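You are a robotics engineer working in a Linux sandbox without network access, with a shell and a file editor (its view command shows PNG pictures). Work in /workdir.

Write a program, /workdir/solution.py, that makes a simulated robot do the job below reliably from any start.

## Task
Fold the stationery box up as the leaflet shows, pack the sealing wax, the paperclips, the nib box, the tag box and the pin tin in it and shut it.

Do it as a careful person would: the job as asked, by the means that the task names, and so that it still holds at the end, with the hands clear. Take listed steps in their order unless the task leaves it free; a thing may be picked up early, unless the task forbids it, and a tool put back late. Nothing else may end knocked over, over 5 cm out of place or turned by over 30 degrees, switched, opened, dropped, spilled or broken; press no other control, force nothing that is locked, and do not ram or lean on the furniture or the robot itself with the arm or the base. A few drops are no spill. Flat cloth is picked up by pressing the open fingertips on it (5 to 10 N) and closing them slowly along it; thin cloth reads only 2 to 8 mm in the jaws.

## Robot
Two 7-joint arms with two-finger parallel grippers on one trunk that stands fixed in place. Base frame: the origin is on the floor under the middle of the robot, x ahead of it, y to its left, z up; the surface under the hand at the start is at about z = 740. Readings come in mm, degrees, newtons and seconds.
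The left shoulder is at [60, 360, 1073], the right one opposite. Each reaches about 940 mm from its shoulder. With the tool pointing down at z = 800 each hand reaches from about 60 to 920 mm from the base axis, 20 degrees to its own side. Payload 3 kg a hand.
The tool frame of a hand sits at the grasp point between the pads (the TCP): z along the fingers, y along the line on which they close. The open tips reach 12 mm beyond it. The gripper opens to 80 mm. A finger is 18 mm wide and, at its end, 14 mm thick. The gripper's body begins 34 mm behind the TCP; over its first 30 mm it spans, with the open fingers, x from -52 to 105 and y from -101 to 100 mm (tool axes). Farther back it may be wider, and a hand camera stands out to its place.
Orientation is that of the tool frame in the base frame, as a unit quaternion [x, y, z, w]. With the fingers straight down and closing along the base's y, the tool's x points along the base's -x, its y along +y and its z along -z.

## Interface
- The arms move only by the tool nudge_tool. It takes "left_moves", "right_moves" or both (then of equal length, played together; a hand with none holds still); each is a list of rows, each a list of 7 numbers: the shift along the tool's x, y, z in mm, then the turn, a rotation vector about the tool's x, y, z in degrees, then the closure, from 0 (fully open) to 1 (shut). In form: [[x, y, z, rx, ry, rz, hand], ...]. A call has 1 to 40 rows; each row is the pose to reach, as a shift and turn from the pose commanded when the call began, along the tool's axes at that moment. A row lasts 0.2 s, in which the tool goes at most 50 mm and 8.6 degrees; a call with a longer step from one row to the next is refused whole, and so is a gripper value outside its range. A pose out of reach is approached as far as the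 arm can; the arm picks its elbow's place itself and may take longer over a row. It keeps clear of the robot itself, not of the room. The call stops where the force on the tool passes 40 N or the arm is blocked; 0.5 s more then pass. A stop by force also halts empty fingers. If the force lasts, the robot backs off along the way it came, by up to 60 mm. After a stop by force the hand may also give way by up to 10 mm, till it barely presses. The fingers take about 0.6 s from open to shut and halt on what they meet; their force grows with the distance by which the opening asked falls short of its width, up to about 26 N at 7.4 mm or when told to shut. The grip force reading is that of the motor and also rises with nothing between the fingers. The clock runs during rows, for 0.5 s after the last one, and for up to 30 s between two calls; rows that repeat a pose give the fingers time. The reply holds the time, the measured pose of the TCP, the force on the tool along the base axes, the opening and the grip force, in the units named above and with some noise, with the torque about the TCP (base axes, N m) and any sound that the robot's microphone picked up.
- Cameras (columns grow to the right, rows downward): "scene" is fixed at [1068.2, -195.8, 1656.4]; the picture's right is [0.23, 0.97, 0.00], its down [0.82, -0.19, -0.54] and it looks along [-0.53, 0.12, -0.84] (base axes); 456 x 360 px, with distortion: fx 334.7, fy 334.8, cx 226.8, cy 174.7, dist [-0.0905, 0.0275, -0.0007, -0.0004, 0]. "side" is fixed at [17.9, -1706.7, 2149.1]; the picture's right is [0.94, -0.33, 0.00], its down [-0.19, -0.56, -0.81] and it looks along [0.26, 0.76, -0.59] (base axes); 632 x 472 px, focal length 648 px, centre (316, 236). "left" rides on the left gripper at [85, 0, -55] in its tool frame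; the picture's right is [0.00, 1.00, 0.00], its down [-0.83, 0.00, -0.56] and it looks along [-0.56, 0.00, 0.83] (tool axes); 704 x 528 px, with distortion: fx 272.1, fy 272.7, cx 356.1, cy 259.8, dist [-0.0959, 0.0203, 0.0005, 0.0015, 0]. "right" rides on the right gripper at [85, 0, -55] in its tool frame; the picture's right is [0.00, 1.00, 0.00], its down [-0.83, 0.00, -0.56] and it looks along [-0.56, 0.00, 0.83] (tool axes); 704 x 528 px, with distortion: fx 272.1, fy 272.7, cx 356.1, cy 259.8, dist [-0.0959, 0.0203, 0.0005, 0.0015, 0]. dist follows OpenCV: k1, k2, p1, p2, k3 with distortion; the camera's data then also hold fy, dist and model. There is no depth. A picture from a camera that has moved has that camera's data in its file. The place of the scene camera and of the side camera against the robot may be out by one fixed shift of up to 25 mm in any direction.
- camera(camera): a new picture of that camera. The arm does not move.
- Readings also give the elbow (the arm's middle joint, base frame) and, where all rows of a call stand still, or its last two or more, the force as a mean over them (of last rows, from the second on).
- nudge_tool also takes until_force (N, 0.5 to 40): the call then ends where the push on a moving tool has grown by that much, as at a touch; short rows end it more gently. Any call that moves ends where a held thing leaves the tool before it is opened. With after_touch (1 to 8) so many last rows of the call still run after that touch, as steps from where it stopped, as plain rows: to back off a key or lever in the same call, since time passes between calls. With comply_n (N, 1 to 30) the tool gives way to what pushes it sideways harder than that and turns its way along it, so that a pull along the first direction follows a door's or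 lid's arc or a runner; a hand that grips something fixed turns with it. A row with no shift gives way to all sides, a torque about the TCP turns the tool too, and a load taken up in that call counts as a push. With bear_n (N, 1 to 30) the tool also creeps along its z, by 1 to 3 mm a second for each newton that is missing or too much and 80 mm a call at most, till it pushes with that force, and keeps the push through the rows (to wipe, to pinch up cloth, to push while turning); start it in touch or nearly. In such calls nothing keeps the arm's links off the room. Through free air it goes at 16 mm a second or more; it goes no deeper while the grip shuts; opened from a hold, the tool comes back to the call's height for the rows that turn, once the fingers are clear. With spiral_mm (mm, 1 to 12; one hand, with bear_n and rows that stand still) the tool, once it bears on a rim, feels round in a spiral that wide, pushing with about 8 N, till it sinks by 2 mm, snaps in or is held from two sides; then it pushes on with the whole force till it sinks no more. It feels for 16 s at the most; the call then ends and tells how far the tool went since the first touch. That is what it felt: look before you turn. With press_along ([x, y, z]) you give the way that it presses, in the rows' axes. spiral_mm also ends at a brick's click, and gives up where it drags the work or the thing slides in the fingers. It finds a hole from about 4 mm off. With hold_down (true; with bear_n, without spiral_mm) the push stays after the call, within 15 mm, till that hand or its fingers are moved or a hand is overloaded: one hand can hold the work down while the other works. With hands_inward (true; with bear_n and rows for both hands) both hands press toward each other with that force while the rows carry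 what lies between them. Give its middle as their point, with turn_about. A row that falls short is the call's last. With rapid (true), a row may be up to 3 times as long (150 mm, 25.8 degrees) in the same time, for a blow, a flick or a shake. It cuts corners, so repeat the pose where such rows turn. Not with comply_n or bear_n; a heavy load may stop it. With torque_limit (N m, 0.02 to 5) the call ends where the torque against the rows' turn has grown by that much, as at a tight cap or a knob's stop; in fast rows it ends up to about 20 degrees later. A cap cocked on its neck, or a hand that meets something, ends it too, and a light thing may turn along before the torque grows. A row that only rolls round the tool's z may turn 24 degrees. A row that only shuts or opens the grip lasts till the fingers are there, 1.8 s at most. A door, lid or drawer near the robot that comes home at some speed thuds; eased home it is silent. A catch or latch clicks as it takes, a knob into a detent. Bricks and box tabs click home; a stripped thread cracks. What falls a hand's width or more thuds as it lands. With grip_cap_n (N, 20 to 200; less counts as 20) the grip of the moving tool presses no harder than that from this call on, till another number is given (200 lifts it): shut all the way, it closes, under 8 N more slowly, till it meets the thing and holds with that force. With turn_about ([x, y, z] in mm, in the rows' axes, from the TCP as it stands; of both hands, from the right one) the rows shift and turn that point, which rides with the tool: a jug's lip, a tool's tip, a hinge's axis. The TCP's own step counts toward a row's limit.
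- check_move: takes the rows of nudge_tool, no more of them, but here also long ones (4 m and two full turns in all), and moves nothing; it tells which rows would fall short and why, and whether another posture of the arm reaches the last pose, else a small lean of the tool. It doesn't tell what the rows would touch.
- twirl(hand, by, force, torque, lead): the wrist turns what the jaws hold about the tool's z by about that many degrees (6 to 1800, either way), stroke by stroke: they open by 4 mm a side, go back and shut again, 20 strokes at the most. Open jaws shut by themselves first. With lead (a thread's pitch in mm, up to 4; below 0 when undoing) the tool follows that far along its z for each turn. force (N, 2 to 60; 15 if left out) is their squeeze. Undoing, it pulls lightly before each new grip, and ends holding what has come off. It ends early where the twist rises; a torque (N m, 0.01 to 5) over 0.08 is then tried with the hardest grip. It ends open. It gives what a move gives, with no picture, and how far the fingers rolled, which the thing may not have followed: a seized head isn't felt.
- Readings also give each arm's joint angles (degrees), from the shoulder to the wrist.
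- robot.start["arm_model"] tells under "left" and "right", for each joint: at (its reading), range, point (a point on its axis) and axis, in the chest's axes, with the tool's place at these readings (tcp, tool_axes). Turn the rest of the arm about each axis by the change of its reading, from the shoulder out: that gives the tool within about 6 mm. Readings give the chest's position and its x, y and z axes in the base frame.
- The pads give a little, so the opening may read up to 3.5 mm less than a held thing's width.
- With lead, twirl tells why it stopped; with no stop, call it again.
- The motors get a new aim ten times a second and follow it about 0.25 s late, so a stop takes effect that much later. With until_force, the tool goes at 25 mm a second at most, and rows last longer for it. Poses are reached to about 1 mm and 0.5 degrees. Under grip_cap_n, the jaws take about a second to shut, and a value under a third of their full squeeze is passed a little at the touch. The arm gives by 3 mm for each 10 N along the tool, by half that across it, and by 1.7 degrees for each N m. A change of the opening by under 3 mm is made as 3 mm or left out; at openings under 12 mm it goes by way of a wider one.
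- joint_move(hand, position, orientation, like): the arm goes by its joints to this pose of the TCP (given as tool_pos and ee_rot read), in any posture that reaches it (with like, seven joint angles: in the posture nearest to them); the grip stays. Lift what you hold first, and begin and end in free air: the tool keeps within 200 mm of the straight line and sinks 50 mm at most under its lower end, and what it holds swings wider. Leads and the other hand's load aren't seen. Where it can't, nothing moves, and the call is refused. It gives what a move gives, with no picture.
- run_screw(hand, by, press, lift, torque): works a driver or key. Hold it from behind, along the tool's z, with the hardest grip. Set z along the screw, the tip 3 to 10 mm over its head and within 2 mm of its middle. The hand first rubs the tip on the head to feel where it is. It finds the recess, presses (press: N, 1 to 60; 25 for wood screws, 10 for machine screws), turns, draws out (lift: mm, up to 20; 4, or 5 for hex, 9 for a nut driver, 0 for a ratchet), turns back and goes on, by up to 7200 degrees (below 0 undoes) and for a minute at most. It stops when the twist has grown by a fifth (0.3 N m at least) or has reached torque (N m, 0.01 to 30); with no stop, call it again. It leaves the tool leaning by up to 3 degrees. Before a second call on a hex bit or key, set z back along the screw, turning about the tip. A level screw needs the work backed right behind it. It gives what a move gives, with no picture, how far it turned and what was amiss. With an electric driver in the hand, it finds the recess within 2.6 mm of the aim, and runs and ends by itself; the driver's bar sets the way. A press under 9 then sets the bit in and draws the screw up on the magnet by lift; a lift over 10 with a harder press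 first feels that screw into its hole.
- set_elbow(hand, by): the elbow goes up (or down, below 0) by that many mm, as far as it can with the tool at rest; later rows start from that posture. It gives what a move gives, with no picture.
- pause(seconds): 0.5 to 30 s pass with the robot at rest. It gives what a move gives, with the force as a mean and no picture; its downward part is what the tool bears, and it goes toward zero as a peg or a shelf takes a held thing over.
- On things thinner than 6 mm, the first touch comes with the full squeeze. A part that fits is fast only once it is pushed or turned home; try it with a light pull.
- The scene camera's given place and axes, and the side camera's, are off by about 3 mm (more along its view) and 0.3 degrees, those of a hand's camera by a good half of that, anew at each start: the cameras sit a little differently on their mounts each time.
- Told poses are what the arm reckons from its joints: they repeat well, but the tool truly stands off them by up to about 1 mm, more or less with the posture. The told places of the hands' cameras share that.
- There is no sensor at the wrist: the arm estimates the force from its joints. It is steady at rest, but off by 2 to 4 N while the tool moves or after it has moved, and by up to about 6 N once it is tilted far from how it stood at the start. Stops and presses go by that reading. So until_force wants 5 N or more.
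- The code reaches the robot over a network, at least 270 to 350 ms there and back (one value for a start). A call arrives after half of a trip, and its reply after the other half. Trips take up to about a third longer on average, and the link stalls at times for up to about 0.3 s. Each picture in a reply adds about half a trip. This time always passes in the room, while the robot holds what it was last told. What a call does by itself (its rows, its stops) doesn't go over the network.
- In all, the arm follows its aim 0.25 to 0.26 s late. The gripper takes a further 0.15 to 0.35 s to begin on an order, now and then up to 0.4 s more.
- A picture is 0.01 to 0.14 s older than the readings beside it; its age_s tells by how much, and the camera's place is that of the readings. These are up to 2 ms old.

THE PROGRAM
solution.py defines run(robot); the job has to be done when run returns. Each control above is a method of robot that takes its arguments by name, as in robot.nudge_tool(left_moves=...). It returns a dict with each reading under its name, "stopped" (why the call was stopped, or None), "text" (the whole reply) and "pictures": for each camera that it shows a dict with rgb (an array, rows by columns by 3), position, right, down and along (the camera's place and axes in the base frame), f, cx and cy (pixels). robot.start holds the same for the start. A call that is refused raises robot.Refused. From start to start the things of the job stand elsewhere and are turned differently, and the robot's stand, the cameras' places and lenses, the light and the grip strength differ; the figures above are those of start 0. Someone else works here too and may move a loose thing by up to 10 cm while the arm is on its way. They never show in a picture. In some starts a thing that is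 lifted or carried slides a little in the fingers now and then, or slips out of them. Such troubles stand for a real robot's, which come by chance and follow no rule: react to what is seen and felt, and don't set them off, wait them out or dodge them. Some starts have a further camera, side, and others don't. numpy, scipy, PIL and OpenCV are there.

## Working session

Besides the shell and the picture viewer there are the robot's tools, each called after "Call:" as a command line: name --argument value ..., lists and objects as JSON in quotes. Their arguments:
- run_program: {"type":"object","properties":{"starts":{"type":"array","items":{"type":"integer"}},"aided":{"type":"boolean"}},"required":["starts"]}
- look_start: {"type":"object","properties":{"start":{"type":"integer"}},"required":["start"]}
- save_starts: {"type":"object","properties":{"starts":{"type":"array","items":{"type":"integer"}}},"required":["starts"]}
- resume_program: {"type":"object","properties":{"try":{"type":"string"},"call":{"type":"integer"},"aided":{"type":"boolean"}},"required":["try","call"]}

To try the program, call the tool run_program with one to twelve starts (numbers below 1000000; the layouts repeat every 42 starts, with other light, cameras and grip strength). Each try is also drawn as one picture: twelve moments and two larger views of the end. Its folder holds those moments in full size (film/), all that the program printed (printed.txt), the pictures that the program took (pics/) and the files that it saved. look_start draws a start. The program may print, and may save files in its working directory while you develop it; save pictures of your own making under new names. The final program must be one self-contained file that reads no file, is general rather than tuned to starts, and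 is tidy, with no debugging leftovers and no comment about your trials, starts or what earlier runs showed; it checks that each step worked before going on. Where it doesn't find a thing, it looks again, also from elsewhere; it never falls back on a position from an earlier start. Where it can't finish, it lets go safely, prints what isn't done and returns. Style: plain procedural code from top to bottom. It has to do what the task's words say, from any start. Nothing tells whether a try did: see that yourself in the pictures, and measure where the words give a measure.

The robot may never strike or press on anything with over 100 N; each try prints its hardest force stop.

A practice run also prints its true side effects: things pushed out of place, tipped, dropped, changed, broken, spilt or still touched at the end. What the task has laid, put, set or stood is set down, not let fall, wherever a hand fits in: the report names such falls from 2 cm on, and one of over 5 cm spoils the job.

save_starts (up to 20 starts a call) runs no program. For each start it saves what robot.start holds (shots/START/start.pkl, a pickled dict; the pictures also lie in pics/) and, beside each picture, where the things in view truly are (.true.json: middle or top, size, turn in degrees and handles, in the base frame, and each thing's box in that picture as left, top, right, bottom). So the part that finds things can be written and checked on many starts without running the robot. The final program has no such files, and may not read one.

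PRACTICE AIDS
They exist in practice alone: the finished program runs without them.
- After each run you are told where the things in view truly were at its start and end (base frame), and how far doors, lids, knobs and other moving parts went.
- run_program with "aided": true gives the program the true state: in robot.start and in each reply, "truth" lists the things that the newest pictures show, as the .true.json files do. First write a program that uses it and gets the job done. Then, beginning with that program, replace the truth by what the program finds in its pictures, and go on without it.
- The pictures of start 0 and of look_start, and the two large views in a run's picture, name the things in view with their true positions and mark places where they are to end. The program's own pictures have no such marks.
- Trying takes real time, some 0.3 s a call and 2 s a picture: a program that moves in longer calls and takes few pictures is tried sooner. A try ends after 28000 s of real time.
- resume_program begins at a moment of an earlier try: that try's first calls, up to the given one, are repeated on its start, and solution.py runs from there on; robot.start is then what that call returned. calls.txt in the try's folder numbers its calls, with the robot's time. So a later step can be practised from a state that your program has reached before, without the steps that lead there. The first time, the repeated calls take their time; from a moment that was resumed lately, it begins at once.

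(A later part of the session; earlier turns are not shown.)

Call:
run_program --starts '[210,213,217,221,226,229,233,237,241,244,247,250]'

```text
start 210: the program ran to its end; ended at 1057 s after 440 calls; force stops 0; side effects: none; picture: runs/100_start210/film.png
truly, at the start (base frame, mm): stationery box middle [556.0, -34.0, 741.0], turned -8.0 degrees; sealing wax middle [571.0, -381.0, 749.0], turned -118.0 degrees; stationery box inside top [556.0, -33.0, 743.0], turned -8.0 degrees; paperclips middle [728.0, -227.0, 750.0], turned -100.0 degrees; nib box middle [554.0, 385.0, 749.0], turned 87.0 degrees; tag box middle [782.0, 302.0, 749.0], turned -51.0 degrees; pin tin middle [695.0, -415.0, 750.0], turned -120.0 degrees; stationery box lid flap middle [599.0, 265.0, 741.0], turned to 0.0 degrees (shut 90.0, open 0.0); stationery box inner wall middle [532.0, -193.0, 741.0], turned to 0.0 degrees (shut 90.0, open 0.0); stationery box lid middle [585.0, 170.0, 741.0], turned to 0.0 degrees (shut 90.0, open 0.0); stationery box right lid wing middle [695.0, 157.0, 741.0], turned to 0.0 degrees (shut 90.0, open 0.0); stationery box wall top middle [536.0, -166.0, 741.0], turned to -0.0 degrees (shut 90.0, open 0.0); stationery box front wall middle [540.0, -139.0, 741.0], turned to -0.0 degrees (shut 90.0, open 0.0); stationery box left lid wing middle [477.0, 189.0, 741.0], turned to 0.0 degrees (shut 90.0, open 0.0); stationery box right front ear middle [659.0, -158.0, 741.0], turned to -0.0 degrees (shut 90.0, open 0.0); stationery box back wall middle [571.0, 70.0, 741.0], turned to -0.0 degrees (shut 90.0, open 0.0)
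truly, at the end (base frame, mm): stationery box middle [555.0, -69.0, 741.0], turned 2.0 degrees; sealing wax middle [519.0, -70.0, 752.0], turned -178.0 degrees; stationery box inside top [555.0, -67.0, 743.0], turned 2.0 degrees; paperclips middle [520.0, -25.0, 753.0], turned 2.0 degrees; tag box middle [601.0, -91.0, 752.0], turned -88.0 degrees; pin tin middle [597.0, -25.0, 753.0], turned -77.0 degrees; stationery box wall top middle [558.0, -147.0, 790.0], turned to 80.1 degrees (shut 90.0, open 0.0); stationery box front wall middle [558.0, -150.0, 766.0], turned to 89.5 degrees (shut 90.0, open 0.0); stationery box lid flap middle [558.0, -139.0, 770.0], turned to 87.0 degrees (shut 90.0, open 0.0); stationery box inner wall middle [558.0, -143.0, 767.0], turned to 98.9 degrees (shut 90.0, open 0.0); stationery box left front ear middle [491.0, -149.0, 765.0], turned to 89.6 degrees (shut 90.0, open 0.0); stationery box right front ear middle [625.0, -145.0, 766.0], turned to 89.6 degrees (shut 90.0, open 0.0); stationery box lid middle [555.0, -61.0, 789.0], turned to 92.6 degrees (shut 90.0, open 0.0); stationery box left lid wing middle [463.0, -68.0, 771.0], turned to 89.8 degrees (shut 90.0, open 0.0); stationery box left side middle [459.0, -72.0, 766.0], turned to 90.3 degrees (shut 90.0, open 0.0); stationery box right lid wing middle [646.0, -61.0, 771.0], turned to 93.5 degrees (shut 90.0, open 0.0)
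truly, parts that move: stationery box lid flap turns from 90 (shut) to 0 (open) degrees: 0 at the start, 0 to 133.3 on the way, 87 at the end; stationery box inner wall turns from 90 (shut) to 0 (open) degrees: 0 at the start, 0 to 110.3 on the way, 98.9 at the end; stationery box lid turns from 90 (shut) to 0 (open) degrees: 0 at the start, 0 to 92.6 on the way, 92.6 at the end; stationery box right lid wing turns from 90 (shut) to 0 (open) degrees: 0 at the start, 0 to 158.8 on the way, 93.5 at the end; stationery box wall top turns from 90 (shut) to 0 (open) degrees: -0 at the start, -0.1 to 98.5 on the way, 80.1 at the end; stationery box front wall turns from 90 (shut) to 0 (open) degrees: -0 at the start, -0 to 90.6 on the way, 89.5 at the end; stationery box left lid wing turns from 90 (shut) to 0 (open) degrees: 0 at the start, 0 to 157.4 on the way, 89.8 at the end; stationery box right front ear turns from 90 (shut) to 0 (open) degrees: -0 at the start, -39.1 to 148 on the way, 89.6 at the end
The box is folded, packed and shut.

start 213: the program ran to its end; ended at 1142 s after 497 calls; force stops 0; side effects: none; picture: runs/100_start213/film.png
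truly, at the start (base frame, mm): stationery box middle [676.0, 169.0, 741.0], turned 29.0 degrees; sealing wax middle [701.0, -332.0, 749.0], turned 177.0 degrees; stationery box inside top [675.0, 170.0, 743.0], turned 29.0 degrees; paperclips middle [773.0, -80.0, 750.0], turned -127.0 degrees; nib box middle [647.0, 643.0, 749.0], turned 86.0 degrees; tag box middle [772.0, 431.0, 749.0], turned -64.0 degrees; pin tin middle [783.0, -214.0, 750.0], turned 59.0 degrees; stationery box lid middle [576.0, 349.0, 741.0], turned to 0.0 degrees (shut 90.0, open 0.0); stationery box left lid wing middle [478.0, 298.0, 741.0], turned to 0.0 degrees (shut 90.0, open 0.0); stationery box lid flap middle [529.0, 433.0, 741.0], turned to 0.0 degrees (shut 90.0, open 0.0); stationery box back wall middle [625.0, 261.0, 741.0], turned to -0.0 degrees (shut 90.0, open 0.0); stationery box left back ear middle [520.0, 202.0, 741.0], turned to 0.0 degrees (shut 90.0, open 0.0); stationery box left front ear middle [623.0, 16.0, 741.0], turned to -0.0 degrees (shut 90.0, open 0.0); stationery box right lid wing middle [671.0, 405.0, 741.0], turned to 0.0 degrees (shut 90.0, open 0.0); stationery box right back ear middle [730.0, 319.0, 741.0], turned to 0.0 degrees (shut 90.0, open 0.0); stationery box inner wall middle [754.0, 29.0, 741.0], turned to 0.0 degrees (shut 90.0, open 0.0)
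truly, at the end (base frame, mm): stationery box middle [643.0, -71.0, 741.0], turned 2.0 degrees; sealing wax middle [606.0, -73.0, 752.0], turned -178.0 degrees; stationery box inside top [643.0, -69.0, 743.0], turned 2.0 degrees; nib box middle [609.0, -116.0, 752.0], turned 2.0 degrees; tag box middle [690.0, -96.0, 752.0], turned -88.0 degrees; stationery box wall top middle [646.0, -149.0, 790.0], turned to 80.0 degrees (shut 90.0, open 0.0); stationery box left front ear middle [578.0, -151.0, 766.0], turned to 89.6 degrees (shut 90.0, open 0.0); stationery box lid flap middle [645.0, -141.0, 773.0], turned to 87.9 degrees (shut 90.0, open 0.0); stationery box front wall middle [646.0, -153.0, 766.0], turned to 89.5 degrees (shut 90.0, open 0.0); stationery box inner wall middle [646.0, -145.0, 767.0], turned to 99.0 degrees (shut 90.0, open 0.0); stationery box left lid wing middle [551.0, -70.0, 773.0], turned to 90.0 degrees (shut 90.0, open 0.0); stationery box left side middle [547.0, -74.0, 766.0], turned to 90.0 degrees (shut 90.0, open 0.0); stationery box lid middle [643.0, -64.0, 791.0], turned to 91.5 degrees (shut 90.0, open 0.0); stationery box right front ear middle [713.0, -147.0, 766.0], turned to 89.6 degrees (shut 90.0, open 0.0); stationery box left back ear middle [571.0, 5.0, 765.0], turned to 89.4 degrees (shut 90.0, open 0.0); stationery box back wall middle [640.0, 12.0, 766.0], turned to 87.3 degrees (shut 90.0, open 0.0)
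truly, parts that move: stationery box lid turns from 90 (shut) to 0 (open) degrees: 0 at the start, 0 to 92 on the way, 91.5 at the end; stationery box left lid wing turns from 90 (shut) to 0 (open) degrees: 0 at the start, 0 to 157.6 on the way, 90 at the end; stationery box lid flap turns from 90 (shut) to 0 (open) degrees: 0 at the start, 0 to 134.5 on the way, 87.9 at the end; stationery box back wall turns from 90 (shut) to 0 (open) degrees: -0 at the start, -0.1 to 90.5 on the way, 87.3 at the end; stationery box left back ear turns from 90 (shut) to 0 (open) degrees: 0 at the start, -31 to 147 on the way, 89.4 at the end; stationery box left front ear turns from 90 (shut) to 0 (open) degrees: -0 at the start, -26.4 to 150.4 on the way, 89.6 at the end; stationery box right lid wing turns from 90 (shut) to 0 (open) degrees: 0 at the start, 0 to 158.3 on the way, 93.1 at the end; stationery box right back ear turns from 90 (shut) to 0 (open) degrees: 0 at the start, -41.4 to 146 on the way, 85.3 at the end
The box is folded, packed and shut.

start 217: the program ran to its end; ended at 1120 s after 470 calls; force stops 0; side effects: none; picture: runs/100_start217/film.png
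truly, at the start (base frame, mm): stationery box middle [711.0, 138.0, 741.0], turned -6.0 degrees; sealing wax middle [811.0, -219.0, 749.0], turned -163.0 degrees; stationery box inside top [711.0, 139.0, 743.0], turned -6.0 degrees; paperclips middle [651.0, -172.0, 750.0], turned -55.0 degrees; nib box middle [541.0, 619.0, 749.0], turned -79.0 degrees; tag box middle [550.0, 499.0, 749.0], turned 140.0 degrees; pin tin middle [819.0, -110.0, 750.0], turned -7.0 degrees; stationery box left back ear middle [602.0, 255.0, 741.0], turned to 0.0 degrees (shut 90.0, open 0.0); stationery box inner wall middle [694.0, -22.0, 741.0], turned to 0.0 degrees (shut 90.0, open 0.0); stationery box left side middle [591.0, 150.0, 741.0], turned to 0.0 degrees (shut 90.0, open 0.0); stationery box wall top middle [697.0, 5.0, 741.0], turned to -0.0 degrees (shut 90.0, open 0.0); stationery box left lid wing middle [623.0, 357.0, 741.0], turned to 0.0 degrees (shut 90.0, open 0.0); stationery box front wall middle [700.0, 32.0, 741.0], turned to -0.0 degrees (shut 90.0, open 0.0); stationery box left front ear middle [580.0, 43.0, 741.0], turned to -0.0 degrees (shut 90.0, open 0.0); stationery box right front ear middle [820.0, 18.0, 741.0], turned to -0.0 degrees (shut 90.0, open 0.0); stationery box back wall middle [722.0, 243.0, 741.0], turned to -0.0 degrees (shut 90.0, open 0.0)
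truly, at the end (base frame, mm): stationery box middle [635.0, -73.0, 741.0], turned -1.0 degrees; sealing wax middle [598.0, -72.0, 752.0], turned 179.0 degrees; stationery box inside top [635.0, -71.0, 743.0], turned -1.0 degrees; paperclips middle [602.0, -25.0, 753.0], turned -1.0 degrees; nib box middle [598.0, -116.0, 752.0], turned 179.0 degrees; tag box middle [679.0, -98.0, 752.0], turned 89.0 degrees; pin tin middle [680.0, -31.0, 753.0], turned 33.0 degrees; stationery box wall top middle [634.0, -152.0, 790.0], turned to 79.7 degrees (shut 90.0, open 0.0); stationery box left front ear middle [566.0, -150.0, 766.0], turned to 89.6 degrees (shut 90.0, open 0.0); stationery box lid flap middle [634.0, -143.0, 772.0], turned to 87.8 degrees (shut 90.0, open 0.0); stationery box front wall middle [634.0, -155.0, 766.0], turned to 89.5 degrees (shut 90.0, open 0.0); stationery box inner wall middle [634.0, -148.0, 767.0], turned to 99.3 degrees (shut 90.0, open 0.0); stationery box left lid wing middle [543.0, -68.0, 772.0], turned to 89.9 degrees (shut 90.0, open 0.0); stationery box lid middle [635.0, -66.0, 791.0], turned to 91.7 degrees (shut 90.0, open 0.0); stationery box left side middle [539.0, -71.0, 766.0], turned to 89.9 degrees (shut 90.0, open 0.0); stationery box right front ear middle [701.0, -153.0, 766.0], turned to 89.6 degrees (shut 90.0, open 0.0)
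truly, parts that move: stationery box left back ear turns from 90 (shut) to 0 (open) degrees: 0 at the start, -30.1 to 148.3 on the way, 86.2 at the end; stationery box inner wall turns from 90 (shut) to 0 (open) degrees: 0 at the start, 0 to 111 on the way, 99.3 at the end; stationery box left side turns from 90 (shut) to 0 (open) degrees: 0 at the start, 0 to 147.2 on the way, 89.9 at the end; stationery box wall top turns from 90 (shut) to 0 (open) degrees: -0 at the start, -0.1 to 96.6 on the way, 79.7 at the end; stationery box left lid wing turns from 90 (shut) to 0 (open) degrees: 0 at the start, 0 to 157.7 on the way, 89.9 at the end; stationery box front wall turns from 90 (shut) to 0 (open) degrees: -0 at the start, -0 to 90.5 on the way, 89.5 at the end; stationery box left front ear turns from 90 (shut) to 0 (open) degrees: -0 at the start, -25.4 to 149 on the way, 89.6 at the end; stationery box right front ear turns from 90 (shut) to 0 (open) degrees: -0 at the start, -44.5 to 144 on the way, 89.6 at the end
The box is folded, packed and shut.

start 221: the program ran to its end; ended at 972 s after 394 calls; force stops 0; side effects: none; picture: runs/100_start221/film.png
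truly, at the start (base frame, mm): stationery box middle [593.0, 110.0, 741.0], turned -176.0 degrees; sealing wax middle [515.0, -329.0, 749.0], turned -157.0 degrees; stationery box inside top [593.0, 108.0, 743.0], turned -176.0 degrees; paperclips middle [788.0, -395.0, 750.0], turned 52.0 degrees; nib box middle [614.0, 436.0, 749.0], turned 82.0 degrees; tag box middle [709.0, 383.0, 749.0], turned 21.0 degrees; pin tin middle [635.0, -430.0, 750.0], turned 154.0 degrees; stationery box inner wall middle [583.0, 269.0, 741.0], turned to 0.0 degrees (shut 90.0, open 0.0); stationery box wall top middle [585.0, 243.0, 741.0], turned to -0.0 degrees (shut 90.0, open 0.0); stationery box front wall middle [586.0, 215.0, 741.0], turned to -0.0 degrees (shut 90.0, open 0.0); stationery box lid flap middle [612.0, -192.0, 741.0], turned to 0.0 degrees (shut 90.0, open 0.0); stationery box left front ear middle [706.0, 225.0, 741.0], turned to -0.0 degrees (shut 90.0, open 0.0); stationery box right lid wing middle [496.0, -106.0, 741.0], turned to 0.0 degrees (shut 90.0, open 0.0); stationery box lid middle [606.0, -96.0, 741.0], turned to 0.0 degrees (shut 90.0, open 0.0); stationery box right front ear middle [466.0, 209.0, 741.0], turned to -0.0 degrees (shut 90.0, open 0.0); stationery box left side middle [713.0, 117.0, 741.0], turned to 0.0 degrees (shut 90.0, open 0.0)
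truly, at the end (base frame, mm): stationery box middle [583.0, 70.0, 741.0], turned -178.0 degrees; sealing wax middle [548.0, 66.0, 752.0], turned -178.0 degrees; stationery box inside top [583.0, 68.0, 743.0], turned -178.0 degrees; paperclips middle [548.0, 114.0, 753.0], turned -178.0 degrees; stationery box wall top middle [581.0, 149.0, 790.0], turned to 79.4 degrees (shut 90.0, open 0.0); stationery box lid flap middle [582.0, 140.0, 771.0], turned to 87.3 degrees (shut 90.0, open 0.0); stationery box right front ear middle [514.0, 147.0, 766.0], turned to 89.6 degrees (shut 90.0, open 0.0); stationery box front wall middle [581.0, 152.0, 766.0], turned to 89.5 degrees (shut 90.0, open 0.0); stationery box inner wall middle [581.0, 145.0, 767.0], turned to 99.6 degrees (shut 90.0, open 0.0); stationery box left front ear middle [649.0, 150.0, 766.0], turned to 89.6 degrees (shut 90.0, open 0.0); stationery box lid middle [584.0, 63.0, 790.0], turned to 92.3 degrees (shut 90.0, open 0.0); stationery box right lid wing middle [492.0, 64.0, 771.0], turned to 89.9 degrees (shut 90.0, open 0.0); stationery box right side middle [487.0, 68.0, 766.0], turned to 89.8 degrees (shut 90.0, open 0.0); stationery box left lid wing middle [674.0, 69.0, 771.0], turned to 93.8 degrees (shut 90.0, open 0.0); stationery box left side middle [680.0, 73.0, 766.0], turned to 89.5 degrees (shut 90.0, open 0.0); stationery box right back ear middle [516.0, -10.0, 766.0], turned to 89.4 degrees (shut 90.0, open 0.0)
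truly, parts that move: stationery box inner wall turns from 90 (shut) to 0 (open) degrees: 0 at the start, -0.4 to 112.7 on the way, 99.6 at the end; stationery box wall top turns from 90 (shut) to 0 (open) degrees: -0 at the start, -0.1 to 96.8 on the way, 79.4 at the end; stationery box front wall turns from 90 (shut) to 0 (open) degrees: -0 at the start, -0 to 90.5 on the way, 89.5 at the end; stationery box lid flap turns from 90 (shut) to 0 (open) degrees: 0 at the start, 0 to 136.1 on the way, 87.3 at the end; stationery box left front ear turns from 90 (shut) to 0 (open) degrees: -0 at the start, -28.8 to 150.8 on the way, 89.6 at the end; stationery box right lid wing turns from 90 (shut) to 0 (open) degrees: 0 at the start, 0 to 160 on the way, 89.9 at the end; stationery box lid turns from 90 (shut) to 0 (open) degrees: 0 at the start, -0.6 to 92.3 on the way, 92.3 at the end; stationery box right front ear turns from 90 (shut) to 0 (open) degrees: -0 at the start, -23.6 to 145.3 on the way, 89.6 at the end
The box is folded, packed and shut.

start 226: the program ran to its end; ended at 1402 s after 667 calls; force stops 0; side effects: none; picture: runs/100_start226/film.png
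truly, at the start (base frame, mm): stationery box middle [671.0, 16.0, 741.0], turned 34.0 degrees; sealing wax middle [604.0, -256.0, 749.0], turned -28.0 degrees; stationery box inside top [670.0, 17.0, 743.0], turned 34.0 degrees; paperclips middle [765.0, -215.0, 750.0], turned -136.0 degrees; nib box middle [553.0, 460.0, 749.0], turned -23.0 degrees; tag box middle [812.0, 426.0, 749.0], turned 121.0 degrees; pin tin middle [573.0, -407.0, 750.0], turned -109.0 degrees; stationery box right lid wing middle [647.0, 251.0, 741.0], turned to 0.0 degrees (shut 90.0, open 0.0); stationery box lid middle [557.0, 187.0, 741.0], turned to 0.0 degrees (shut 90.0, open 0.0); stationery box lid flap middle [503.0, 267.0, 741.0], turned to 0.0 degrees (shut 90.0, open 0.0); stationery box right back ear middle [713.0, 170.0, 741.0], turned to 0.0 degrees (shut 90.0, open 0.0); stationery box back wall middle [612.0, 104.0, 741.0], turned to -0.0 degrees (shut 90.0, open 0.0); stationery box left front ear middle [630.0, -141.0, 741.0], turned to -0.0 degrees (shut 90.0, open 0.0); stationery box left lid wing middle [463.0, 129.0, 741.0], turned to 0.0 degrees (shut 90.0, open 0.0); stationery box left side middle [570.0, -51.0, 741.0], turned to 0.0 degrees (shut 90.0, open 0.0); stationery box left back ear middle [512.0, 36.0, 741.0], turned to 0.0 degrees (shut 90.0, open 0.0)
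truly, at the end (base frame, mm): stationery box middle [620.0, -72.0, 741.0], turned -1.0 degrees; sealing wax middle [583.0, -73.0, 752.0], turned 0.0 degrees; stationery box inside top [620.0, -71.0, 743.0], turned -1.0 degrees; paperclips middle [585.0, -26.0, 753.0], turned -2.0 degrees; nib box middle [584.0, -113.0, 752.0], turned -1.0 degrees; tag box middle [665.0, -97.0, 752.0], turned 89.0 degrees; pin tin middle [662.0, -30.0, 753.0], turned -66.0 degrees; stationery box wall top middle [619.0, -151.0, 790.0], turned to 79.9 degrees (shut 90.0, open 0.0); stationery box left front ear middle [552.0, -150.0, 766.0], turned to 89.6 degrees (shut 90.0, open 0.0); stationery box lid flap middle [619.0, -143.0, 773.0], turned to 88.0 degrees (shut 90.0, open 0.0); stationery box front wall middle [619.0, -154.0, 766.0], turned to 89.5 degrees (shut 90.0, open 0.0); stationery box inner wall middle [619.0, -147.0, 767.0], turned to 99.1 degrees (shut 90.0, open 0.0); stationery box lid middle [620.0, -65.0, 791.0], turned to 91.4 degrees (shut 90.0, open 0.0); stationery box left lid wing middle [528.0, -68.0, 773.0], turned to 90.1 degrees (shut 90.0, open 0.0); stationery box left side middle [524.0, -71.0, 766.0], turned to 89.7 degrees (shut 90.0, open 0.0); stationery box right front ear middle [687.0, -152.0, 766.0], turned to 89.6 degrees (shut 90.0, open 0.0)
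truly, parts that move: stationery box right lid wing turns from 90 (shut) to 0 (open) degrees: 0 at the start, 0 to 158 on the way, 93 at the end; stationery box lid turns from 90 (shut) to 0 (open) degrees: 0 at the start, 0 to 91.9 on the way, 91.4 at the end; stationery box lid flap turns from 90 (shut) to 0 (open) degrees: 0 at the start, 0 to 134.3 on the way, 88 at the end; stationery box right back ear turns from 90 (shut) to 0 (open) degrees: 0 at the start, -38.7 to 148.5 on the way, 86.8 at the end; stationery box back wall turns from 90 (shut) to 0 (open) degrees: -0 at the start, -1.1 to 90.5 on the way, 87.3 at the end; stationery box left front ear turns from 90 (shut) to 0 (open) degrees: -0 at the start, -23.5 to 149 on the way, 89.6 at the end; stationery box left lid wing turns from 90 (shut) to 0 (open) degrees: 0 at the start, 0 to 156.4 on the way, 90.1 at the end; stationery box left side turns from 90 (shut) to 0 (open) degrees: 0 at the start, 0 to 146.6 on the way, 89.7 at the end
The box is folded, packed and shut.

start 229: the program ran to its end; ended at 1182 s after 486 calls; force stops 2, the hardest at 40 N; side effects: none; picture: runs/100_start229/film.png
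truly, at the start (base frame, mm): stationery box middle [538.0, 103.0, 741.0], turned -148.0 degrees; sealing wax middle [459.0, -236.0, 749.0], turned 155.0 degrees; stationery box inside top [539.0, 102.0, 743.0], turned -148.0 degrees; paperclips middle [653.0, -477.0, 750.0], turned -116.0 degrees; nib box middle [564.0, 382.0, 749.0], turned -99.0 degrees; tag box middle [438.0, 386.0, 749.0], turned -154.0 degrees; pin tin middle [454.0, -364.0, 750.0], turned 80.0 degrees; stationery box right lid wing middle [556.0, -133.0, 741.0], turned to 0.0 degrees (shut 90.0, open 0.0); stationery box wall top middle [468.0, 216.0, 741.0], turned to -0.0 degrees (shut 90.0, open 0.0); stationery box inner wall middle [453.0, 239.0, 741.0], turned to 0.0 degrees (shut 90.0, open 0.0); stationery box front wall middle [482.0, 193.0, 741.0], turned to -0.0 degrees (shut 90.0, open 0.0); stationery box left front ear middle [583.0, 259.0, 741.0], turned to -0.0 degrees (shut 90.0, open 0.0); stationery box lid flap middle [699.0, -152.0, 741.0], turned to 0.0 degrees (shut 90.0, open 0.0); stationery box lid middle [648.0, -71.0, 741.0], turned to 0.0 degrees (shut 90.0, open 0.0); stationery box left side middle [641.0, 168.0, 741.0], turned to 0.0 degrees (shut 90.0, open 0.0); stationery box right back ear middle [493.0, -50.0, 741.0], turned to 0.0 degrees (shut 90.0, open 0.0)
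truly, at the end (base frame, mm): stationery box middle [588.0, 66.0, 741.0], turned -178.0 degrees; sealing wax middle [551.0, 61.0, 752.0], turned -178.0 degrees; stationery box inside top [588.0, 64.0, 743.0], turned -178.0 degrees; paperclips middle [551.0, 107.0, 753.0], turned 3.0 degrees; nib box middle [554.0, 18.0, 752.0], turned -177.0 degrees; tag box middle [634.0, 39.0, 752.0], turned 93.0 degrees; pin tin middle [629.0, 106.0, 753.0], turned 121.0 degrees; stationery box wall top middle [585.0, 144.0, 790.0], turned to 79.8 degrees (shut 90.0, open 0.0); stationery box right front ear middle [518.0, 141.0, 765.0], turned to 89.6 degrees (shut 90.0, open 0.0); stationery box front wall middle [585.0, 147.0, 766.0], turned to 89.5 degrees (shut 90.0, open 0.0); stationery box inner wall middle [585.0, 140.0, 767.0], turned to 99.2 degrees (shut 90.0, open 0.0); stationery box lid flap middle [585.0, 136.0, 767.0], turned to 86.2 degrees (shut 90.0, open 0.0); stationery box left front ear middle [652.0, 147.0, 766.0], turned to 89.6 degrees (shut 90.0, open 0.0); stationery box lid middle [589.0, 59.0, 788.0], turned to 93.6 degrees (shut 90.0, open 0.0); stationery box right lid wing middle [496.0, 57.0, 770.0], turned to 89.3 degrees (shut 90.0, open 0.0); stationery box right side middle [492.0, 62.0, 766.0], turned to 90.1 degrees (shut 90.0, open 0.0)
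truly, parts that move: stationery box right lid wing turns from 90 (shut) to 0 (open) degrees: 0 at the start, 0 to 157.1 on the way, 89.3 at the end; stationery box wall top turns from 90 (shut) to 0 (open) degrees: -0 at the start, -0.1 to 98.6 on the way, 79.8 at the end; stationery box inner wall turns from 90 (shut) to 0 (open) degrees: 0 at the start, -0.4 to 113.4 on the way, 99.2 at the end; stationery box front wall turns from 90 (shut) to 0 (open) degrees: -0 at the start, -0 to 90.6 on the way, 89.5 at the end; stationery box left front ear turns from 90 (shut) to 0 (open) degrees: -0 at the start, -31.5 to 150.3 on the way, 89.6 at the end; stationery box lid flap turns from 90 (shut) to 0 (open) degrees: 0 at the start, 0 to 134.6 on the way, 86.2 at the end; stationery box lid turns from 90 (shut) to 0 (open) degrees: 0 at the start, -0.1 to 93.6 on the way, 93.6 at the end; stationery box left side turns from 90 (shut) to 0 (open) degrees: 0 at the start, 0 to 147.6 on the way, 88.8 at the end
A step broke off: stopped in row 6 (right hand): the force on the tool passed its limit at 40 N (the readings are from after the stop); the commanded pose is now the measured one.
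A step broke off: stopped in row 6 (right hand): the force on the tool passed its limit at 40 N (the readings are from after the stop); the commanded pose is now the measured one.
The box is folded, packed and shut.

start 233: the program ran to its end; ended at 1117 s after 491 calls; force stops 0; side effects: none; picture: runs/100_start233/film.png
truly, at the start (base frame, mm): stationery box middle [579.0, 39.0, 741.0], turned 52.0 degrees; sealing wax middle [591.0, -209.0, 749.0], turned -142.0 degrees; stationery box inside top [577.0, 40.0, 743.0], turned 52.0 degrees; paperclips middle [744.0, -204.0, 750.0], turned 159.0 degrees; nib box middle [425.0, 371.0, 749.0], turned -15.0 degrees; tag box middle [655.0, 451.0, 749.0], turned -156.0 degrees; pin tin middle [784.0, -289.0, 750.0], turned -58.0 degrees; stationery box right back ear middle [570.0, 199.0, 741.0], turned to 0.0 degrees (shut 90.0, open 0.0); stationery box right lid wing middle [482.0, 255.0, 741.0], turned to 0.0 degrees (shut 90.0, open 0.0); stationery box right side middle [653.0, 134.0, 741.0], turned to 0.0 degrees (shut 90.0, open 0.0); stationery box back wall middle [495.0, 104.0, 741.0], turned to -0.0 degrees (shut 90.0, open 0.0); stationery box lid middle [416.0, 166.0, 741.0], turned to -0.0 degrees (shut 90.0, open 0.0); stationery box left front ear middle [589.0, -122.0, 741.0], turned to -0.0 degrees (shut 90.0, open 0.0); stationery box lid flap middle [341.0, 225.0, 741.0], turned to 0.0 degrees (shut 90.0, open 0.0); stationery box right front ear middle [738.0, 68.0, 741.0], turned to -0.0 degrees (shut 90.0, open 0.0); stationery box inner wall middle [705.0, -60.0, 741.0], turned to -0.0 degrees (shut 90.0, open 0.0)
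truly, at the end (base frame, mm): stationery box middle [580.0, -72.0, 741.0], turned 1.0 degrees; sealing wax middle [544.0, -72.0, 752.0], turned -179.0 degrees; stationery box inside top [580.0, -70.0, 743.0], turned 1.0 degrees; paperclips middle [545.0, -27.0, 753.0], turned -180.0 degrees; nib box middle [544.0, -114.0, 752.0], turned 1.0 degrees; tag box middle [624.0, -95.0, 752.0], turned 91.0 degrees; pin tin middle [622.0, -30.0, 753.0], turned -6.0 degrees; stationery box wall top middle [581.0, -151.0, 790.0], turned to 80.0 degrees (shut 90.0, open 0.0); stationery box lid flap middle [581.0, -142.0, 775.0], turned to 88.5 degrees (shut 90.0, open 0.0); stationery box left front ear middle [514.0, -152.0, 765.0], turned to 89.6 degrees (shut 90.0, open 0.0); stationery box front wall middle [581.0, -154.0, 766.0], turned to 89.5 degrees (shut 90.0, open 0.0); stationery box inner wall middle [581.0, -147.0, 767.0], turned to 99.0 degrees (shut 90.0, open 0.0); stationery box lid middle [580.0, -65.0, 792.0], turned to 90.8 degrees (shut 90.0, open 0.0); stationery box right front ear middle [649.0, -150.0, 766.0], turned to 89.6 degrees (shut 90.0, open 0.0); stationery box left lid wing middle [488.0, -70.0, 774.0], turned to 90.4 degrees (shut 90.0, open 0.0); stationery box left side middle [484.0, -74.0, 766.0], turned to 90.1 degrees (shut 90.0, open 0.0)
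truly, parts that move: stationery box right back ear turns from 90 (shut) to 0 (open) degrees: 0 at the start, -44.6 to 147.1 on the way, 86.1 at the end; stationery box right lid wing turns from 90 (shut) to 0 (open) degrees: 0 at the start, 0 to 158.5 on the way, 93.2 at the end; stationery box right side turns from 90 (shut) to 0 (open) degrees: 0 at the start, 0 to 150.7 on the way, 88.9 at the end; stationery box back wall turns from 90 (shut) to 0 (open) degrees: -0 at the start, -0.1 to 90.5 on the way, 87.2 at the end; stationery box lid turns from 90 (shut) to 0 (open) degrees: -0 at the start, -1.3 to 91.9 on the way, 90.8 at the end; stationery box left front ear turns from 90 (shut) to 0 (open) degrees: -0 at the start, -24.8 to 146.2 on the way, 89.6 at the end; stationery box lid flap turns from 90 (shut) to 0 (open) degrees: 0 at the start, 0 to 135 on the way, 88.5 at the end; stationery box right front ear turns from 90 (shut) to 0 (open) degrees: -0 at the start, -43.1 to 146.1 on the way, 89.6 at the end
A step broke off: the sealing wax has moved.
The box is folded, packed and shut.

start 237: the program ran to its end; ended at 1268 s after 544 calls; force stops 0; side effects: none; picture: runs/100_start237/film.png
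truly, at the start (base frame, mm): stationery box middle [626.0, 100.0, 741.0], turned 15.0 degrees; sealing wax middle [694.0, -182.0, 749.0], turned -9.0 degrees; stationery box inside top [626.0, 102.0, 743.0], turned 15.0 degrees; paperclips middle [813.0, -211.0, 750.0], turned 41.0 degrees; nib box middle [529.0, 474.0, 749.0], turned 44.0 degrees; tag box middle [802.0, 449.0, 749.0], turned -159.0 degrees; pin tin middle [641.0, -337.0, 750.0], turned -80.0 degrees; stationery box inner wall middle [668.0, -54.0, 741.0], turned to 0.0 degrees (shut 90.0, open 0.0); stationery box wall top middle [661.0, -28.0, 741.0], turned to -0.0 degrees (shut 90.0, open 0.0); stationery box lid middle [573.0, 300.0, 741.0], turned to 0.0 degrees (shut 90.0, open 0.0); stationery box lid flap middle [548.0, 392.0, 741.0], turned to 0.0 degrees (shut 90.0, open 0.0); stationery box front wall middle [654.0, -2.0, 741.0], turned to -0.0 degrees (shut 90.0, open 0.0); stationery box left front ear middle [538.0, -35.0, 741.0], turned to -0.0 degrees (shut 90.0, open 0.0); stationery box right lid wing middle [679.0, 331.0, 741.0], turned to 0.0 degrees (shut 90.0, open 0.0); stationery box left lid wing middle [466.0, 274.0, 741.0], turned to 0.0 degrees (shut 90.0, open 0.0); stationery box back wall middle [599.0, 203.0, 741.0], turned to -0.0 degrees (shut 90.0, open 0.0)
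truly, at the end (base frame, mm): stationery box middle [604.0, -78.0, 741.0], turned 6.0 degrees; sealing wax middle [567.0, -82.0, 752.0], turned 6.0 degrees; stationery box inside top [603.0, -76.0, 743.0], turned 6.0 degrees; paperclips middle [564.0, -35.0, 753.0], turned 5.0 degrees; nib box middle [571.0, -123.0, 752.0], turned 5.0 degrees; tag box middle [650.0, -97.0, 752.0], turned 95.0 degrees; pin tin middle [642.0, -31.0, 753.0], turned -26.0 degrees; stationery box wall top middle [611.0, -156.0, 790.0], turned to 80.1 degrees (shut 90.0, open 0.0); stationery box left front ear middle [544.0, -163.0, 766.0], turned to 89.6 degrees (shut 90.0, open 0.0); stationery box lid flap middle [611.0, -148.0, 771.0], turned to 87.4 degrees (shut 90.0, open 0.0); stationery box front wall middle [612.0, -159.0, 766.0], turned to 89.5 degrees (shut 90.0, open 0.0); stationery box inner wall middle [611.0, -152.0, 767.0], turned to 98.9 degrees (shut 90.0, open 0.0); stationery box lid middle [603.0, -71.0, 790.0], turned to 92.2 degrees (shut 90.0, open 0.0); stationery box left lid wing middle [511.0, -84.0, 772.0], turned to 89.6 degrees (shut 90.0, open 0.0); stationery box left side middle [507.0, -88.0, 766.0], turned to 89.7 degrees (shut 90.0, open 0.0); stationery box right front ear middle [679.0, -149.0, 766.0], turned to 89.6 degrees (shut 90.0, open 0.0)
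truly, parts that move: stationery box inner wall turns from 90 (shut) to 0 (open) degrees: 0 at the start, 0 to 111.8 on the way, 98.9 at the end; stationery box wall top turns from 90 (shut) to 0 (open) degrees: -0 at the start, -0.1 to 98.6 on the way, 80.1 at the end; stationery box lid turns from 90 (shut) to 0 (open) degrees: 0 at the start, 0 to 92.2 on the way, 92.2 at the end; stationery box lid flap turns from 90 (shut) to 0 (open) degrees: 0 at the start, 0 to 137.1 on the way, 87.4 at the end; stationery box front wall turns from 90 (shut) to 0 (open) degrees: -0 at the start, -0 to 90.6 on the way, 89.5 at the end; stationery box left front ear turns from 90 (shut) to 0 (open) degrees: -0 at the start, -27.4 to 152.5 on the way, 89.6 at the end; stationery box right lid wing turns from 90 (shut) to 0 (open) degrees: 0 at the start, 0 to 159.2 on the way, 93.7 at the end; stationery box left lid wing turns from 90 (shut) to 0 (open) degrees: 0 at the start, 0 to 160.3 on the way, 89.6 at the end
A step broke off: stopped in row 4 (right hand): the held thing left the tool; the commanded pose is now the measured one.
A step broke off: the nib box has moved.
The box is folded, packed and shut.

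start 241: the program ran to its end; ended at 1820 s after 817 calls; force stops 0; side effects: none; picture: runs/100_start241/film.png
truly, at the start (base frame, mm): stationery box middle [651.0, 188.0, 741.0], turned 17.0 degrees; sealing wax middle [679.0, -73.0, 749.0], turned -175.0 degrees; stationery box inside top [650.0, 190.0, 743.0], turned 17.0 degrees; paperclips middle [658.0, -276.0, 750.0], turned -33.0 degrees; nib box middle [526.0, 644.0, 749.0], turned 95.0 degrees; tag box middle [806.0, 616.0, 749.0], turned -107.0 degrees; pin tin middle [707.0, -153.0, 750.0], turned 166.0 degrees; stationery box left lid wing middle [484.0, 356.0, 741.0], turned to 0.0 degrees (shut 90.0, open 0.0); stationery box lid middle [591.0, 385.0, 741.0], turned to 0.0 degrees (shut 90.0, open 0.0); stationery box inner wall middle [698.0, 35.0, 741.0], turned to 0.0 degrees (shut 90.0, open 0.0); stationery box left back ear middle [505.0, 253.0, 741.0], turned to 0.0 degrees (shut 90.0, open 0.0); stationery box lid flap middle [563.0, 477.0, 741.0], turned to 0.0 degrees (shut 90.0, open 0.0); stationery box back wall middle [620.0, 289.0, 741.0], turned to -0.0 degrees (shut 90.0, open 0.0); stationery box wall top middle [690.0, 61.0, 741.0], turned to -0.0 degrees (shut 90.0, open 0.0); stationery box left front ear middle [567.0, 50.0, 741.0], turned to -0.0 degrees (shut 90.0, open 0.0); stationery box front wall middle [682.0, 87.0, 741.0], turned to -0.0 degrees (shut 90.0, open 0.0)
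truly, at the end (base frame, mm): stationery box middle [657.0, -70.0, 741.0], turned 1.0 degrees; sealing wax middle [620.0, -70.0, 752.0], turned -179.0 degrees; stationery box inside top [657.0, -69.0, 743.0], turned 1.0 degrees; paperclips middle [623.0, -25.0, 753.0], turned 1.0 degrees; nib box middle [621.0, -114.0, 752.0], turned 1.0 degrees; tag box middle [703.0, -97.0, 752.0], turned -89.0 degrees; pin tin middle [698.0, -25.0, 753.0], turned 33.0 degrees; stationery box left front ear middle [592.0, -150.0, 766.0], turned to 89.6 degrees (shut 90.0, open 0.0); stationery box wall top middle [659.0, -149.0, 790.0], turned to 79.8 degrees (shut 90.0, open 0.0); stationery box front wall middle [659.0, -152.0, 766.0], turned to 89.5 degrees (shut 90.0, open 0.0); stationery box inner wall middle [659.0, -145.0, 767.0], turned to 99.2 degrees (shut 90.0, open 0.0); stationery box lid flap middle [659.0, -141.0, 763.0], turned to 87.5 degrees (shut 90.0, open 0.0); stationery box left side middle [561.0, -72.0, 766.0], turned to 89.9 degrees (shut 90.0, open 0.0); stationery box left lid wing middle [565.0, -69.0, 768.0], turned to 89.9 degrees (shut 90.0, open 0.0); stationery box lid middle [657.0, -65.0, 786.0], turned to 92.7 degrees (shut 90.0, open 0.0); stationery box right front ear middle [726.0, -147.0, 766.0], turned to 89.6 degrees (shut 90.0, open 0.0)
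truly, parts that move: stationery box left lid wing turns from 90 (shut) to 0 (open) degrees: 0 at the start, 0 to 158.7 on the way, 89.9 at the end; stationery box lid turns from 90 (shut) to 0 (open) degrees: 0 at the start, 0 to 92.7 on the way, 92.7 at the end; stationery box inner wall turns from 90 (shut) to 0 (open) degrees: 0 at the start, -0.3 to 112.1 on the way, 99.2 at the end; stationery box left back ear turns from 90 (shut) to 0 (open) degrees: 0 at the start, -31.4 to 147.9 on the way, 86.7 at the end; stationery box lid flap turns from 90 (shut) to 0 (open) degrees: 0 at the start, 0 to 134.6 on the way, 87.5 at the end; stationery box back wall turns from 90 (shut) to 0 (open) degrees: -0 at the start, -1.1 to 90.5 on the way, 89.7 at the end; stationery box wall top turns from 90 (shut) to 0 (open) degrees: -0 at the start, -0.1 to 97.6 on the way, 79.8 at the end; stationery box left front ear turns from 90 (shut) to 0 (open) degrees: -0 at the start, -26 to 149.2 on the way, 89.6 at the end
The box is folded, packed and shut.

start 244: the program ran to its end; ended at 1175 s after 487 calls; force stops 0; side effects: none; picture: runs/100_start244/film.png
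truly, at the start (base frame, mm): stationery box middle [582.0, 119.0, 741.0], turned -162.0 degrees; sealing wax middle [471.0, -265.0, 749.0], turned -161.0 degrees; stationery box inside top [583.0, 118.0, 743.0], turned -162.0 degrees; paperclips middle [501.0, -375.0, 750.0], turned -168.0 degrees; nib box middle [478.0, 353.0, 749.0], turned -118.0 degrees; tag box middle [581.0, 370.0, 749.0], turned -1.0 degrees; pin tin middle [632.0, -363.0, 750.0], turned 156.0 degrees; stationery box right lid wing middle [543.0, -114.0, 741.0], turned to 0.0 degrees (shut 90.0, open 0.0); stationery box inner wall middle [532.0, 271.0, 741.0], turned to 0.0 degrees (shut 90.0, open 0.0); stationery box right back ear middle [501.0, -18.0, 741.0], turned to 0.0 degrees (shut 90.0, open 0.0); stationery box wall top middle [540.0, 246.0, 741.0], turned to -0.0 degrees (shut 90.0, open 0.0); stationery box left front ear middle [663.0, 259.0, 741.0], turned to -0.0 degrees (shut 90.0, open 0.0); stationery box front wall middle [549.0, 220.0, 741.0], turned to -0.0 degrees (shut 90.0, open 0.0); stationery box lid flap middle [677.0, -168.0, 741.0], turned to 0.0 degrees (shut 90.0, open 0.0); stationery box lid middle [647.0, -76.0, 741.0], turned to 0.0 degrees (shut 90.0, open 0.0); stationery box back wall middle [616.0, 19.0, 741.0], turned to -0.0 degrees (shut 90.0, open 0.0)
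truly, at the end (base frame, mm): stationery box middle [585.0, 69.0, 741.0], turned -178.0 degrees; sealing wax middle [548.0, 64.0, 752.0], turned -178.0 degrees; stationery box inside top [585.0, 67.0, 743.0], turned -178.0 degrees; paperclips middle [550.0, 110.0, 753.0], turned -178.0 degrees; nib box middle [549.0, 21.0, 752.0], turned -178.0 degrees; tag box middle [630.0, 42.0, 752.0], turned -88.0 degrees; pin tin middle [625.0, 110.0, 753.0], turned 159.0 degrees; stationery box wall top middle [582.0, 147.0, 790.0], turned to 80.1 degrees (shut 90.0, open 0.0); stationery box lid flap middle [583.0, 139.0, 773.0], turned to 88.1 degrees (shut 90.0, open 0.0); stationery box right front ear middle [515.0, 145.0, 766.0], turned to 89.6 degrees (shut 90.0, open 0.0); stationery box front wall middle [582.0, 150.0, 766.0], turned to 89.5 degrees (shut 90.0, open 0.0); stationery box inner wall middle [583.0, 143.0, 767.0], turned to 98.9 degrees (shut 90.0, open 0.0); stationery box left front ear middle [650.0, 149.0, 766.0], turned to 89.6 degrees (shut 90.0, open 0.0); stationery box lid middle [585.0, 61.0, 791.0], turned to 91.4 degrees (shut 90.0, open 0.0); stationery box right lid wing middle [493.0, 62.0, 773.0], turned to 89.9 degrees (shut 90.0, open 0.0); stationery box right side middle [488.0, 66.0, 766.0], turned to 89.6 degrees (shut 90.0, open 0.0)
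truly, parts that move: stationery box right lid wing turns from 90 (shut) to 0 (open) degrees: 0 at the start, 0 to 160.9 on the way, 89.9 at the end; stationery box inner wall turns from 90 (shut) to 0 (open) degrees: 0 at the start, 0 to 110.9 on the way, 98.9 at the end; stationery box right back ear turns from 90 (shut) to 0 (open) degrees: 0 at the start, -29.7 to 148.9 on the way, 87.1 at the end; stationery box wall top turns from 90 (shut) to 0 (open) degrees: -0 at the start, -0.1 to 98.4 on the way, 80.1 at the end; stationery box left front ear turns from 90 (shut) to 0 (open) degrees: -0 at the start, -40.7 to 150.6 on the way, 89.6 at the end; stationery box front wall turns from 90 (shut) to 0 (open) degrees: -0 at the start, -0 to 90.6 on the way, 89.5 at the end; stationery box lid flap turns from 90 (shut) to 0 (open) degrees: 0 at the start, 0 to 134.9 on the way, 88.1 at the end; stationery box lid turns from 90 (shut) to 0 (open) degrees: 0 at the start, 0 to 91.9 on the way, 91.4 at the end
The box is folded, packed and shut.

start 247: the program ran to its end; ended at 1023 s after 449 calls; force stops 0; side effects: none; picture: runs/100_start247/film.png
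truly, at the start (base frame, mm): stationery box middle [561.0, -123.0, 741.0], turned -26.0 degrees; sealing wax middle [688.0, -367.0, 749.0], turned 177.0 degrees; stationery box inside top [562.0, -121.0, 743.0], turned -26.0 degrees; paperclips middle [410.0, -337.0, 750.0], turned -85.0 degrees; nib box middle [494.0, 419.0, 749.0], turned 42.0 degrees; tag box middle [557.0, 291.0, 749.0], turned 175.0 degrees; pin tin middle [471.0, -436.0, 750.0], turned -160.0 degrees; stationery box lid flap middle [695.0, 148.0, 741.0], turned to 0.0 degrees (shut 90.0, open 0.0); stationery box left lid wing middle [555.0, 114.0, 741.0], turned to 0.0 degrees (shut 90.0, open 0.0); stationery box inner wall middle [490.0, -266.0, 741.0], turned to 0.0 degrees (shut 90.0, open 0.0); stationery box right front ear middle [621.0, -273.0, 741.0], turned to -0.0 degrees (shut 90.0, open 0.0); stationery box lid middle [652.0, 62.0, 741.0], turned to 0.0 degrees (shut 90.0, open 0.0); stationery box wall top middle [502.0, -242.0, 741.0], turned to -0.0 degrees (shut 90.0, open 0.0); stationery box front wall middle [514.0, -218.0, 741.0], turned to -0.0 degrees (shut 90.0, open 0.0); stationery box left back ear middle [500.0, 25.0, 741.0], turned to 0.0 degrees (shut 90.0, open 0.0); stationery box back wall middle [608.0, -28.0, 741.0], turned to -0.0 degrees (shut 90.0, open 0.0)
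truly, at the end (base frame, mm): stationery box middle [583.0, -70.0, 741.0], turned -3.0 degrees; sealing wax middle [547.0, -67.0, 752.0], turned 177.0 degrees; stationery box inside top [583.0, -68.0, 743.0], turned -3.0 degrees; paperclips middle [551.0, -22.0, 753.0], turned -3.0 degrees; nib box middle [543.0, -111.0, 752.0], turned -3.0 degrees; tag box middle [626.0, -97.0, 752.0], turned 87.0 degrees; pin tin middle [628.0, -30.0, 753.0], turned -113.0 degrees; stationery box wall top middle [578.0, -148.0, 790.0], turned to 80.1 degrees (shut 90.0, open 0.0); stationery box lid flap middle [579.0, -140.0, 773.0], turned to 87.8 degrees (shut 90.0, open 0.0); stationery box front wall middle [578.0, -151.0, 766.0], turned to 89.5 degrees (shut 90.0, open 0.0); stationery box inner wall middle [578.0, -144.0, 767.0], turned to 98.9 degrees (shut 90.0, open 0.0); stationery box left front ear middle [511.0, -144.0, 766.0], turned to 89.6 degrees (shut 90.0, open 0.0); stationery box right front ear middle [646.0, -152.0, 766.0], turned to 89.6 degrees (shut 90.0, open 0.0); stationery box lid middle [583.0, -62.0, 791.0], turned to 91.7 degrees (shut 90.0, open 0.0); stationery box left lid wing middle [491.0, -61.0, 772.0], turned to 89.6 degrees (shut 90.0, open 0.0); stationery box left side middle [486.0, -64.0, 766.0], turned to 89.7 degrees (shut 90.0, open 0.0)
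truly, parts that move: stationery box lid flap turns from 90 (shut) to 0 (open) degrees: 0 at the start, 0 to 135.3 on the way, 87.8 at the end; stationery box left lid wing turns from 90 (shut) to 0 (open) degrees: 0 at the start, 0 to 159.7 on the way, 89.6 at the end; stationery box inner wall turns from 90 (shut) to 0 (open) degrees: 0 at the start, -0.3 to 110.5 on the way, 98.9 at the end; stationery box right front ear turns from 90 (shut) to 0 (open) degrees: -0 at the start, -39.2 to 147.9 on the way, 89.6 at the end; stationery box lid turns from 90 (shut) to 0 (open) degrees: 0 at the start, 0 to 92 on the way, 91.7 at the end; stationery box wall top turns from 90 (shut) to 0 (open) degrees: -0 at the start, -0.1 to 97.4 on the way, 80.1 at the end; stationery box front wall turns from 90 (shut) to 0 (open) degrees: -0 at the start, -0 to 90.5 on the way, 89.5 at the end; stationery box left back ear turns from 90 (shut) to 0 (open) degrees: 0 at the start, -32.5 to 145.5 on the way, 85.6 at the end
A step broke off: the tag box has moved.
A step broke off: stopped in row 9 (right hand): the held thing left the tool; the commanded pose is now the measured one.
The box is folded, packed and shut.

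start 250: the program ran to its end; ended at 1167 s after 496 calls; force stops 0; side effects: none; picture: runs/100_start250/film.png
truly, at the start (base frame, mm): stationery box middle [678.0, -5.0, 741.0], turned 33.0 degrees; sealing wax middle [658.0, -252.0, 749.0], turned 104.0 degrees; stationery box inside top [677.0, -4.0, 743.0], turned 33.0 degrees; paperclips middle [755.0, -266.0, 750.0], turned 157.0 degrees; nib box middle [626.0, 412.0, 749.0], turned -143.0 degrees; tag box middle [717.0, 535.0, 749.0], turned -70.0 degrees; pin tin middle [898.0, -131.0, 750.0], turned -55.0 degrees; stationery box left front ear middle [636.0, -161.0, 741.0], turned to -0.0 degrees (shut 90.0, open 0.0); stationery box left side middle [577.0, -72.0, 741.0], turned to 0.0 degrees (shut 90.0, open 0.0); stationery box inner wall middle [766.0, -139.0, 741.0], turned to -0.0 degrees (shut 90.0, open 0.0); stationery box wall top middle [751.0, -116.0, 741.0], turned to -0.0 degrees (shut 90.0, open 0.0); stationery box front wall middle [736.0, -94.0, 741.0], turned to -0.0 degrees (shut 90.0, open 0.0); stationery box lid flap middle [511.0, 247.0, 741.0], turned to 0.0 degrees (shut 90.0, open 0.0); stationery box lid middle [564.0, 167.0, 741.0], turned to -0.0 degrees (shut 90.0, open 0.0); stationery box right lid wing middle [655.0, 230.0, 741.0], turned to 0.0 degrees (shut 90.0, open 0.0); stationery box left back ear middle [519.0, 16.0, 741.0], turned to 0.0 degrees (shut 90.0, open 0.0)
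truly, at the end (base frame, mm): stationery box middle [642.0, -70.0, 741.0], turned 5.0 degrees; sealing wax middle [606.0, -73.0, 752.0], turned 4.0 degrees; stationery box inside top [642.0, -69.0, 743.0], turned 5.0 degrees; paperclips middle [604.0, -26.0, 753.0], turned -176.0 degrees; nib box middle [609.0, -115.0, 752.0], turned -176.0 degrees; tag box middle [689.0, -91.0, 752.0], turned -85.0 degrees; pin tin middle [681.0, -23.0, 753.0], turned -1.0 degrees; stationery box wall top middle [648.0, -149.0, 790.0], turned to 79.9 degrees (shut 90.0, open 0.0); stationery box left front ear middle [581.0, -154.0, 766.0], turned to 89.6 degrees (shut 90.0, open 0.0); stationery box lid flap middle [648.0, -140.0, 773.0], turned to 87.9 degrees (shut 90.0, open 0.0); stationery box front wall middle [648.0, -152.0, 766.0], turned to 89.5 degrees (shut 90.0, open 0.0); stationery box inner wall middle [648.0, -145.0, 767.0], turned to 99.1 degrees (shut 90.0, open 0.0); stationery box left lid wing middle [550.0, -74.0, 773.0], turned to 89.8 degrees (shut 90.0, open 0.0); stationery box left side middle [546.0, -78.0, 766.0], turned to 89.8 degrees (shut 90.0, open 0.0); stationery box lid middle [641.0, -63.0, 791.0], turned to 91.6 degrees (shut 90.0, open 0.0); stationery box right front ear middle [715.0, -143.0, 766.0], turned to 89.6 degrees (shut 90.0, open 0.0)
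truly, parts that move: stationery box left front ear turns from 90 (shut) to 0 (open) degrees: -0 at the start, -26.4 to 149.1 on the way, 89.6 at the end; stationery box left side turns from 90 (shut) to 0 (open) degrees: 0 at the start, 0 to 147.5 on the way, 89.8 at the end; stationery box inner wall turns from 90 (shut) to 0 (open) degrees: -0 at the start, -0.4 to 112.1 on the way, 99.1 at the end; stationery box wall top turns from 90 (shut) to 0 (open) degrees: -0 at the start, -0.1 to 97.8 on the way, 79.9 at the end; stationery box front wall turns from 90 (shut) to 0 (open) degrees: -0 at the start, -0 to 90.5 on the way, 89.5 at the end; stationery box lid flap turns from 90 (shut) to 0 (open) degrees: 0 at the start, 0 to 136.9 on the way, 87.9 at the end; stationery box lid turns from 90 (shut) to 0 (open) degrees: -0 at the start, -0.4 to 91.9 on the way, 91.6 at the end; stationery box right lid wing turns from 90 (shut) to 0 (open) degrees: 0 at the start, 0 to 158.6 on the way, 93.3 at the end
A step broke off: the paperclips has moved.
A step broke off: stopped in row 4 (left hand): the held thing left the tool; the commanded pose is now the measured one.
The box is folded, packed and shut.
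```

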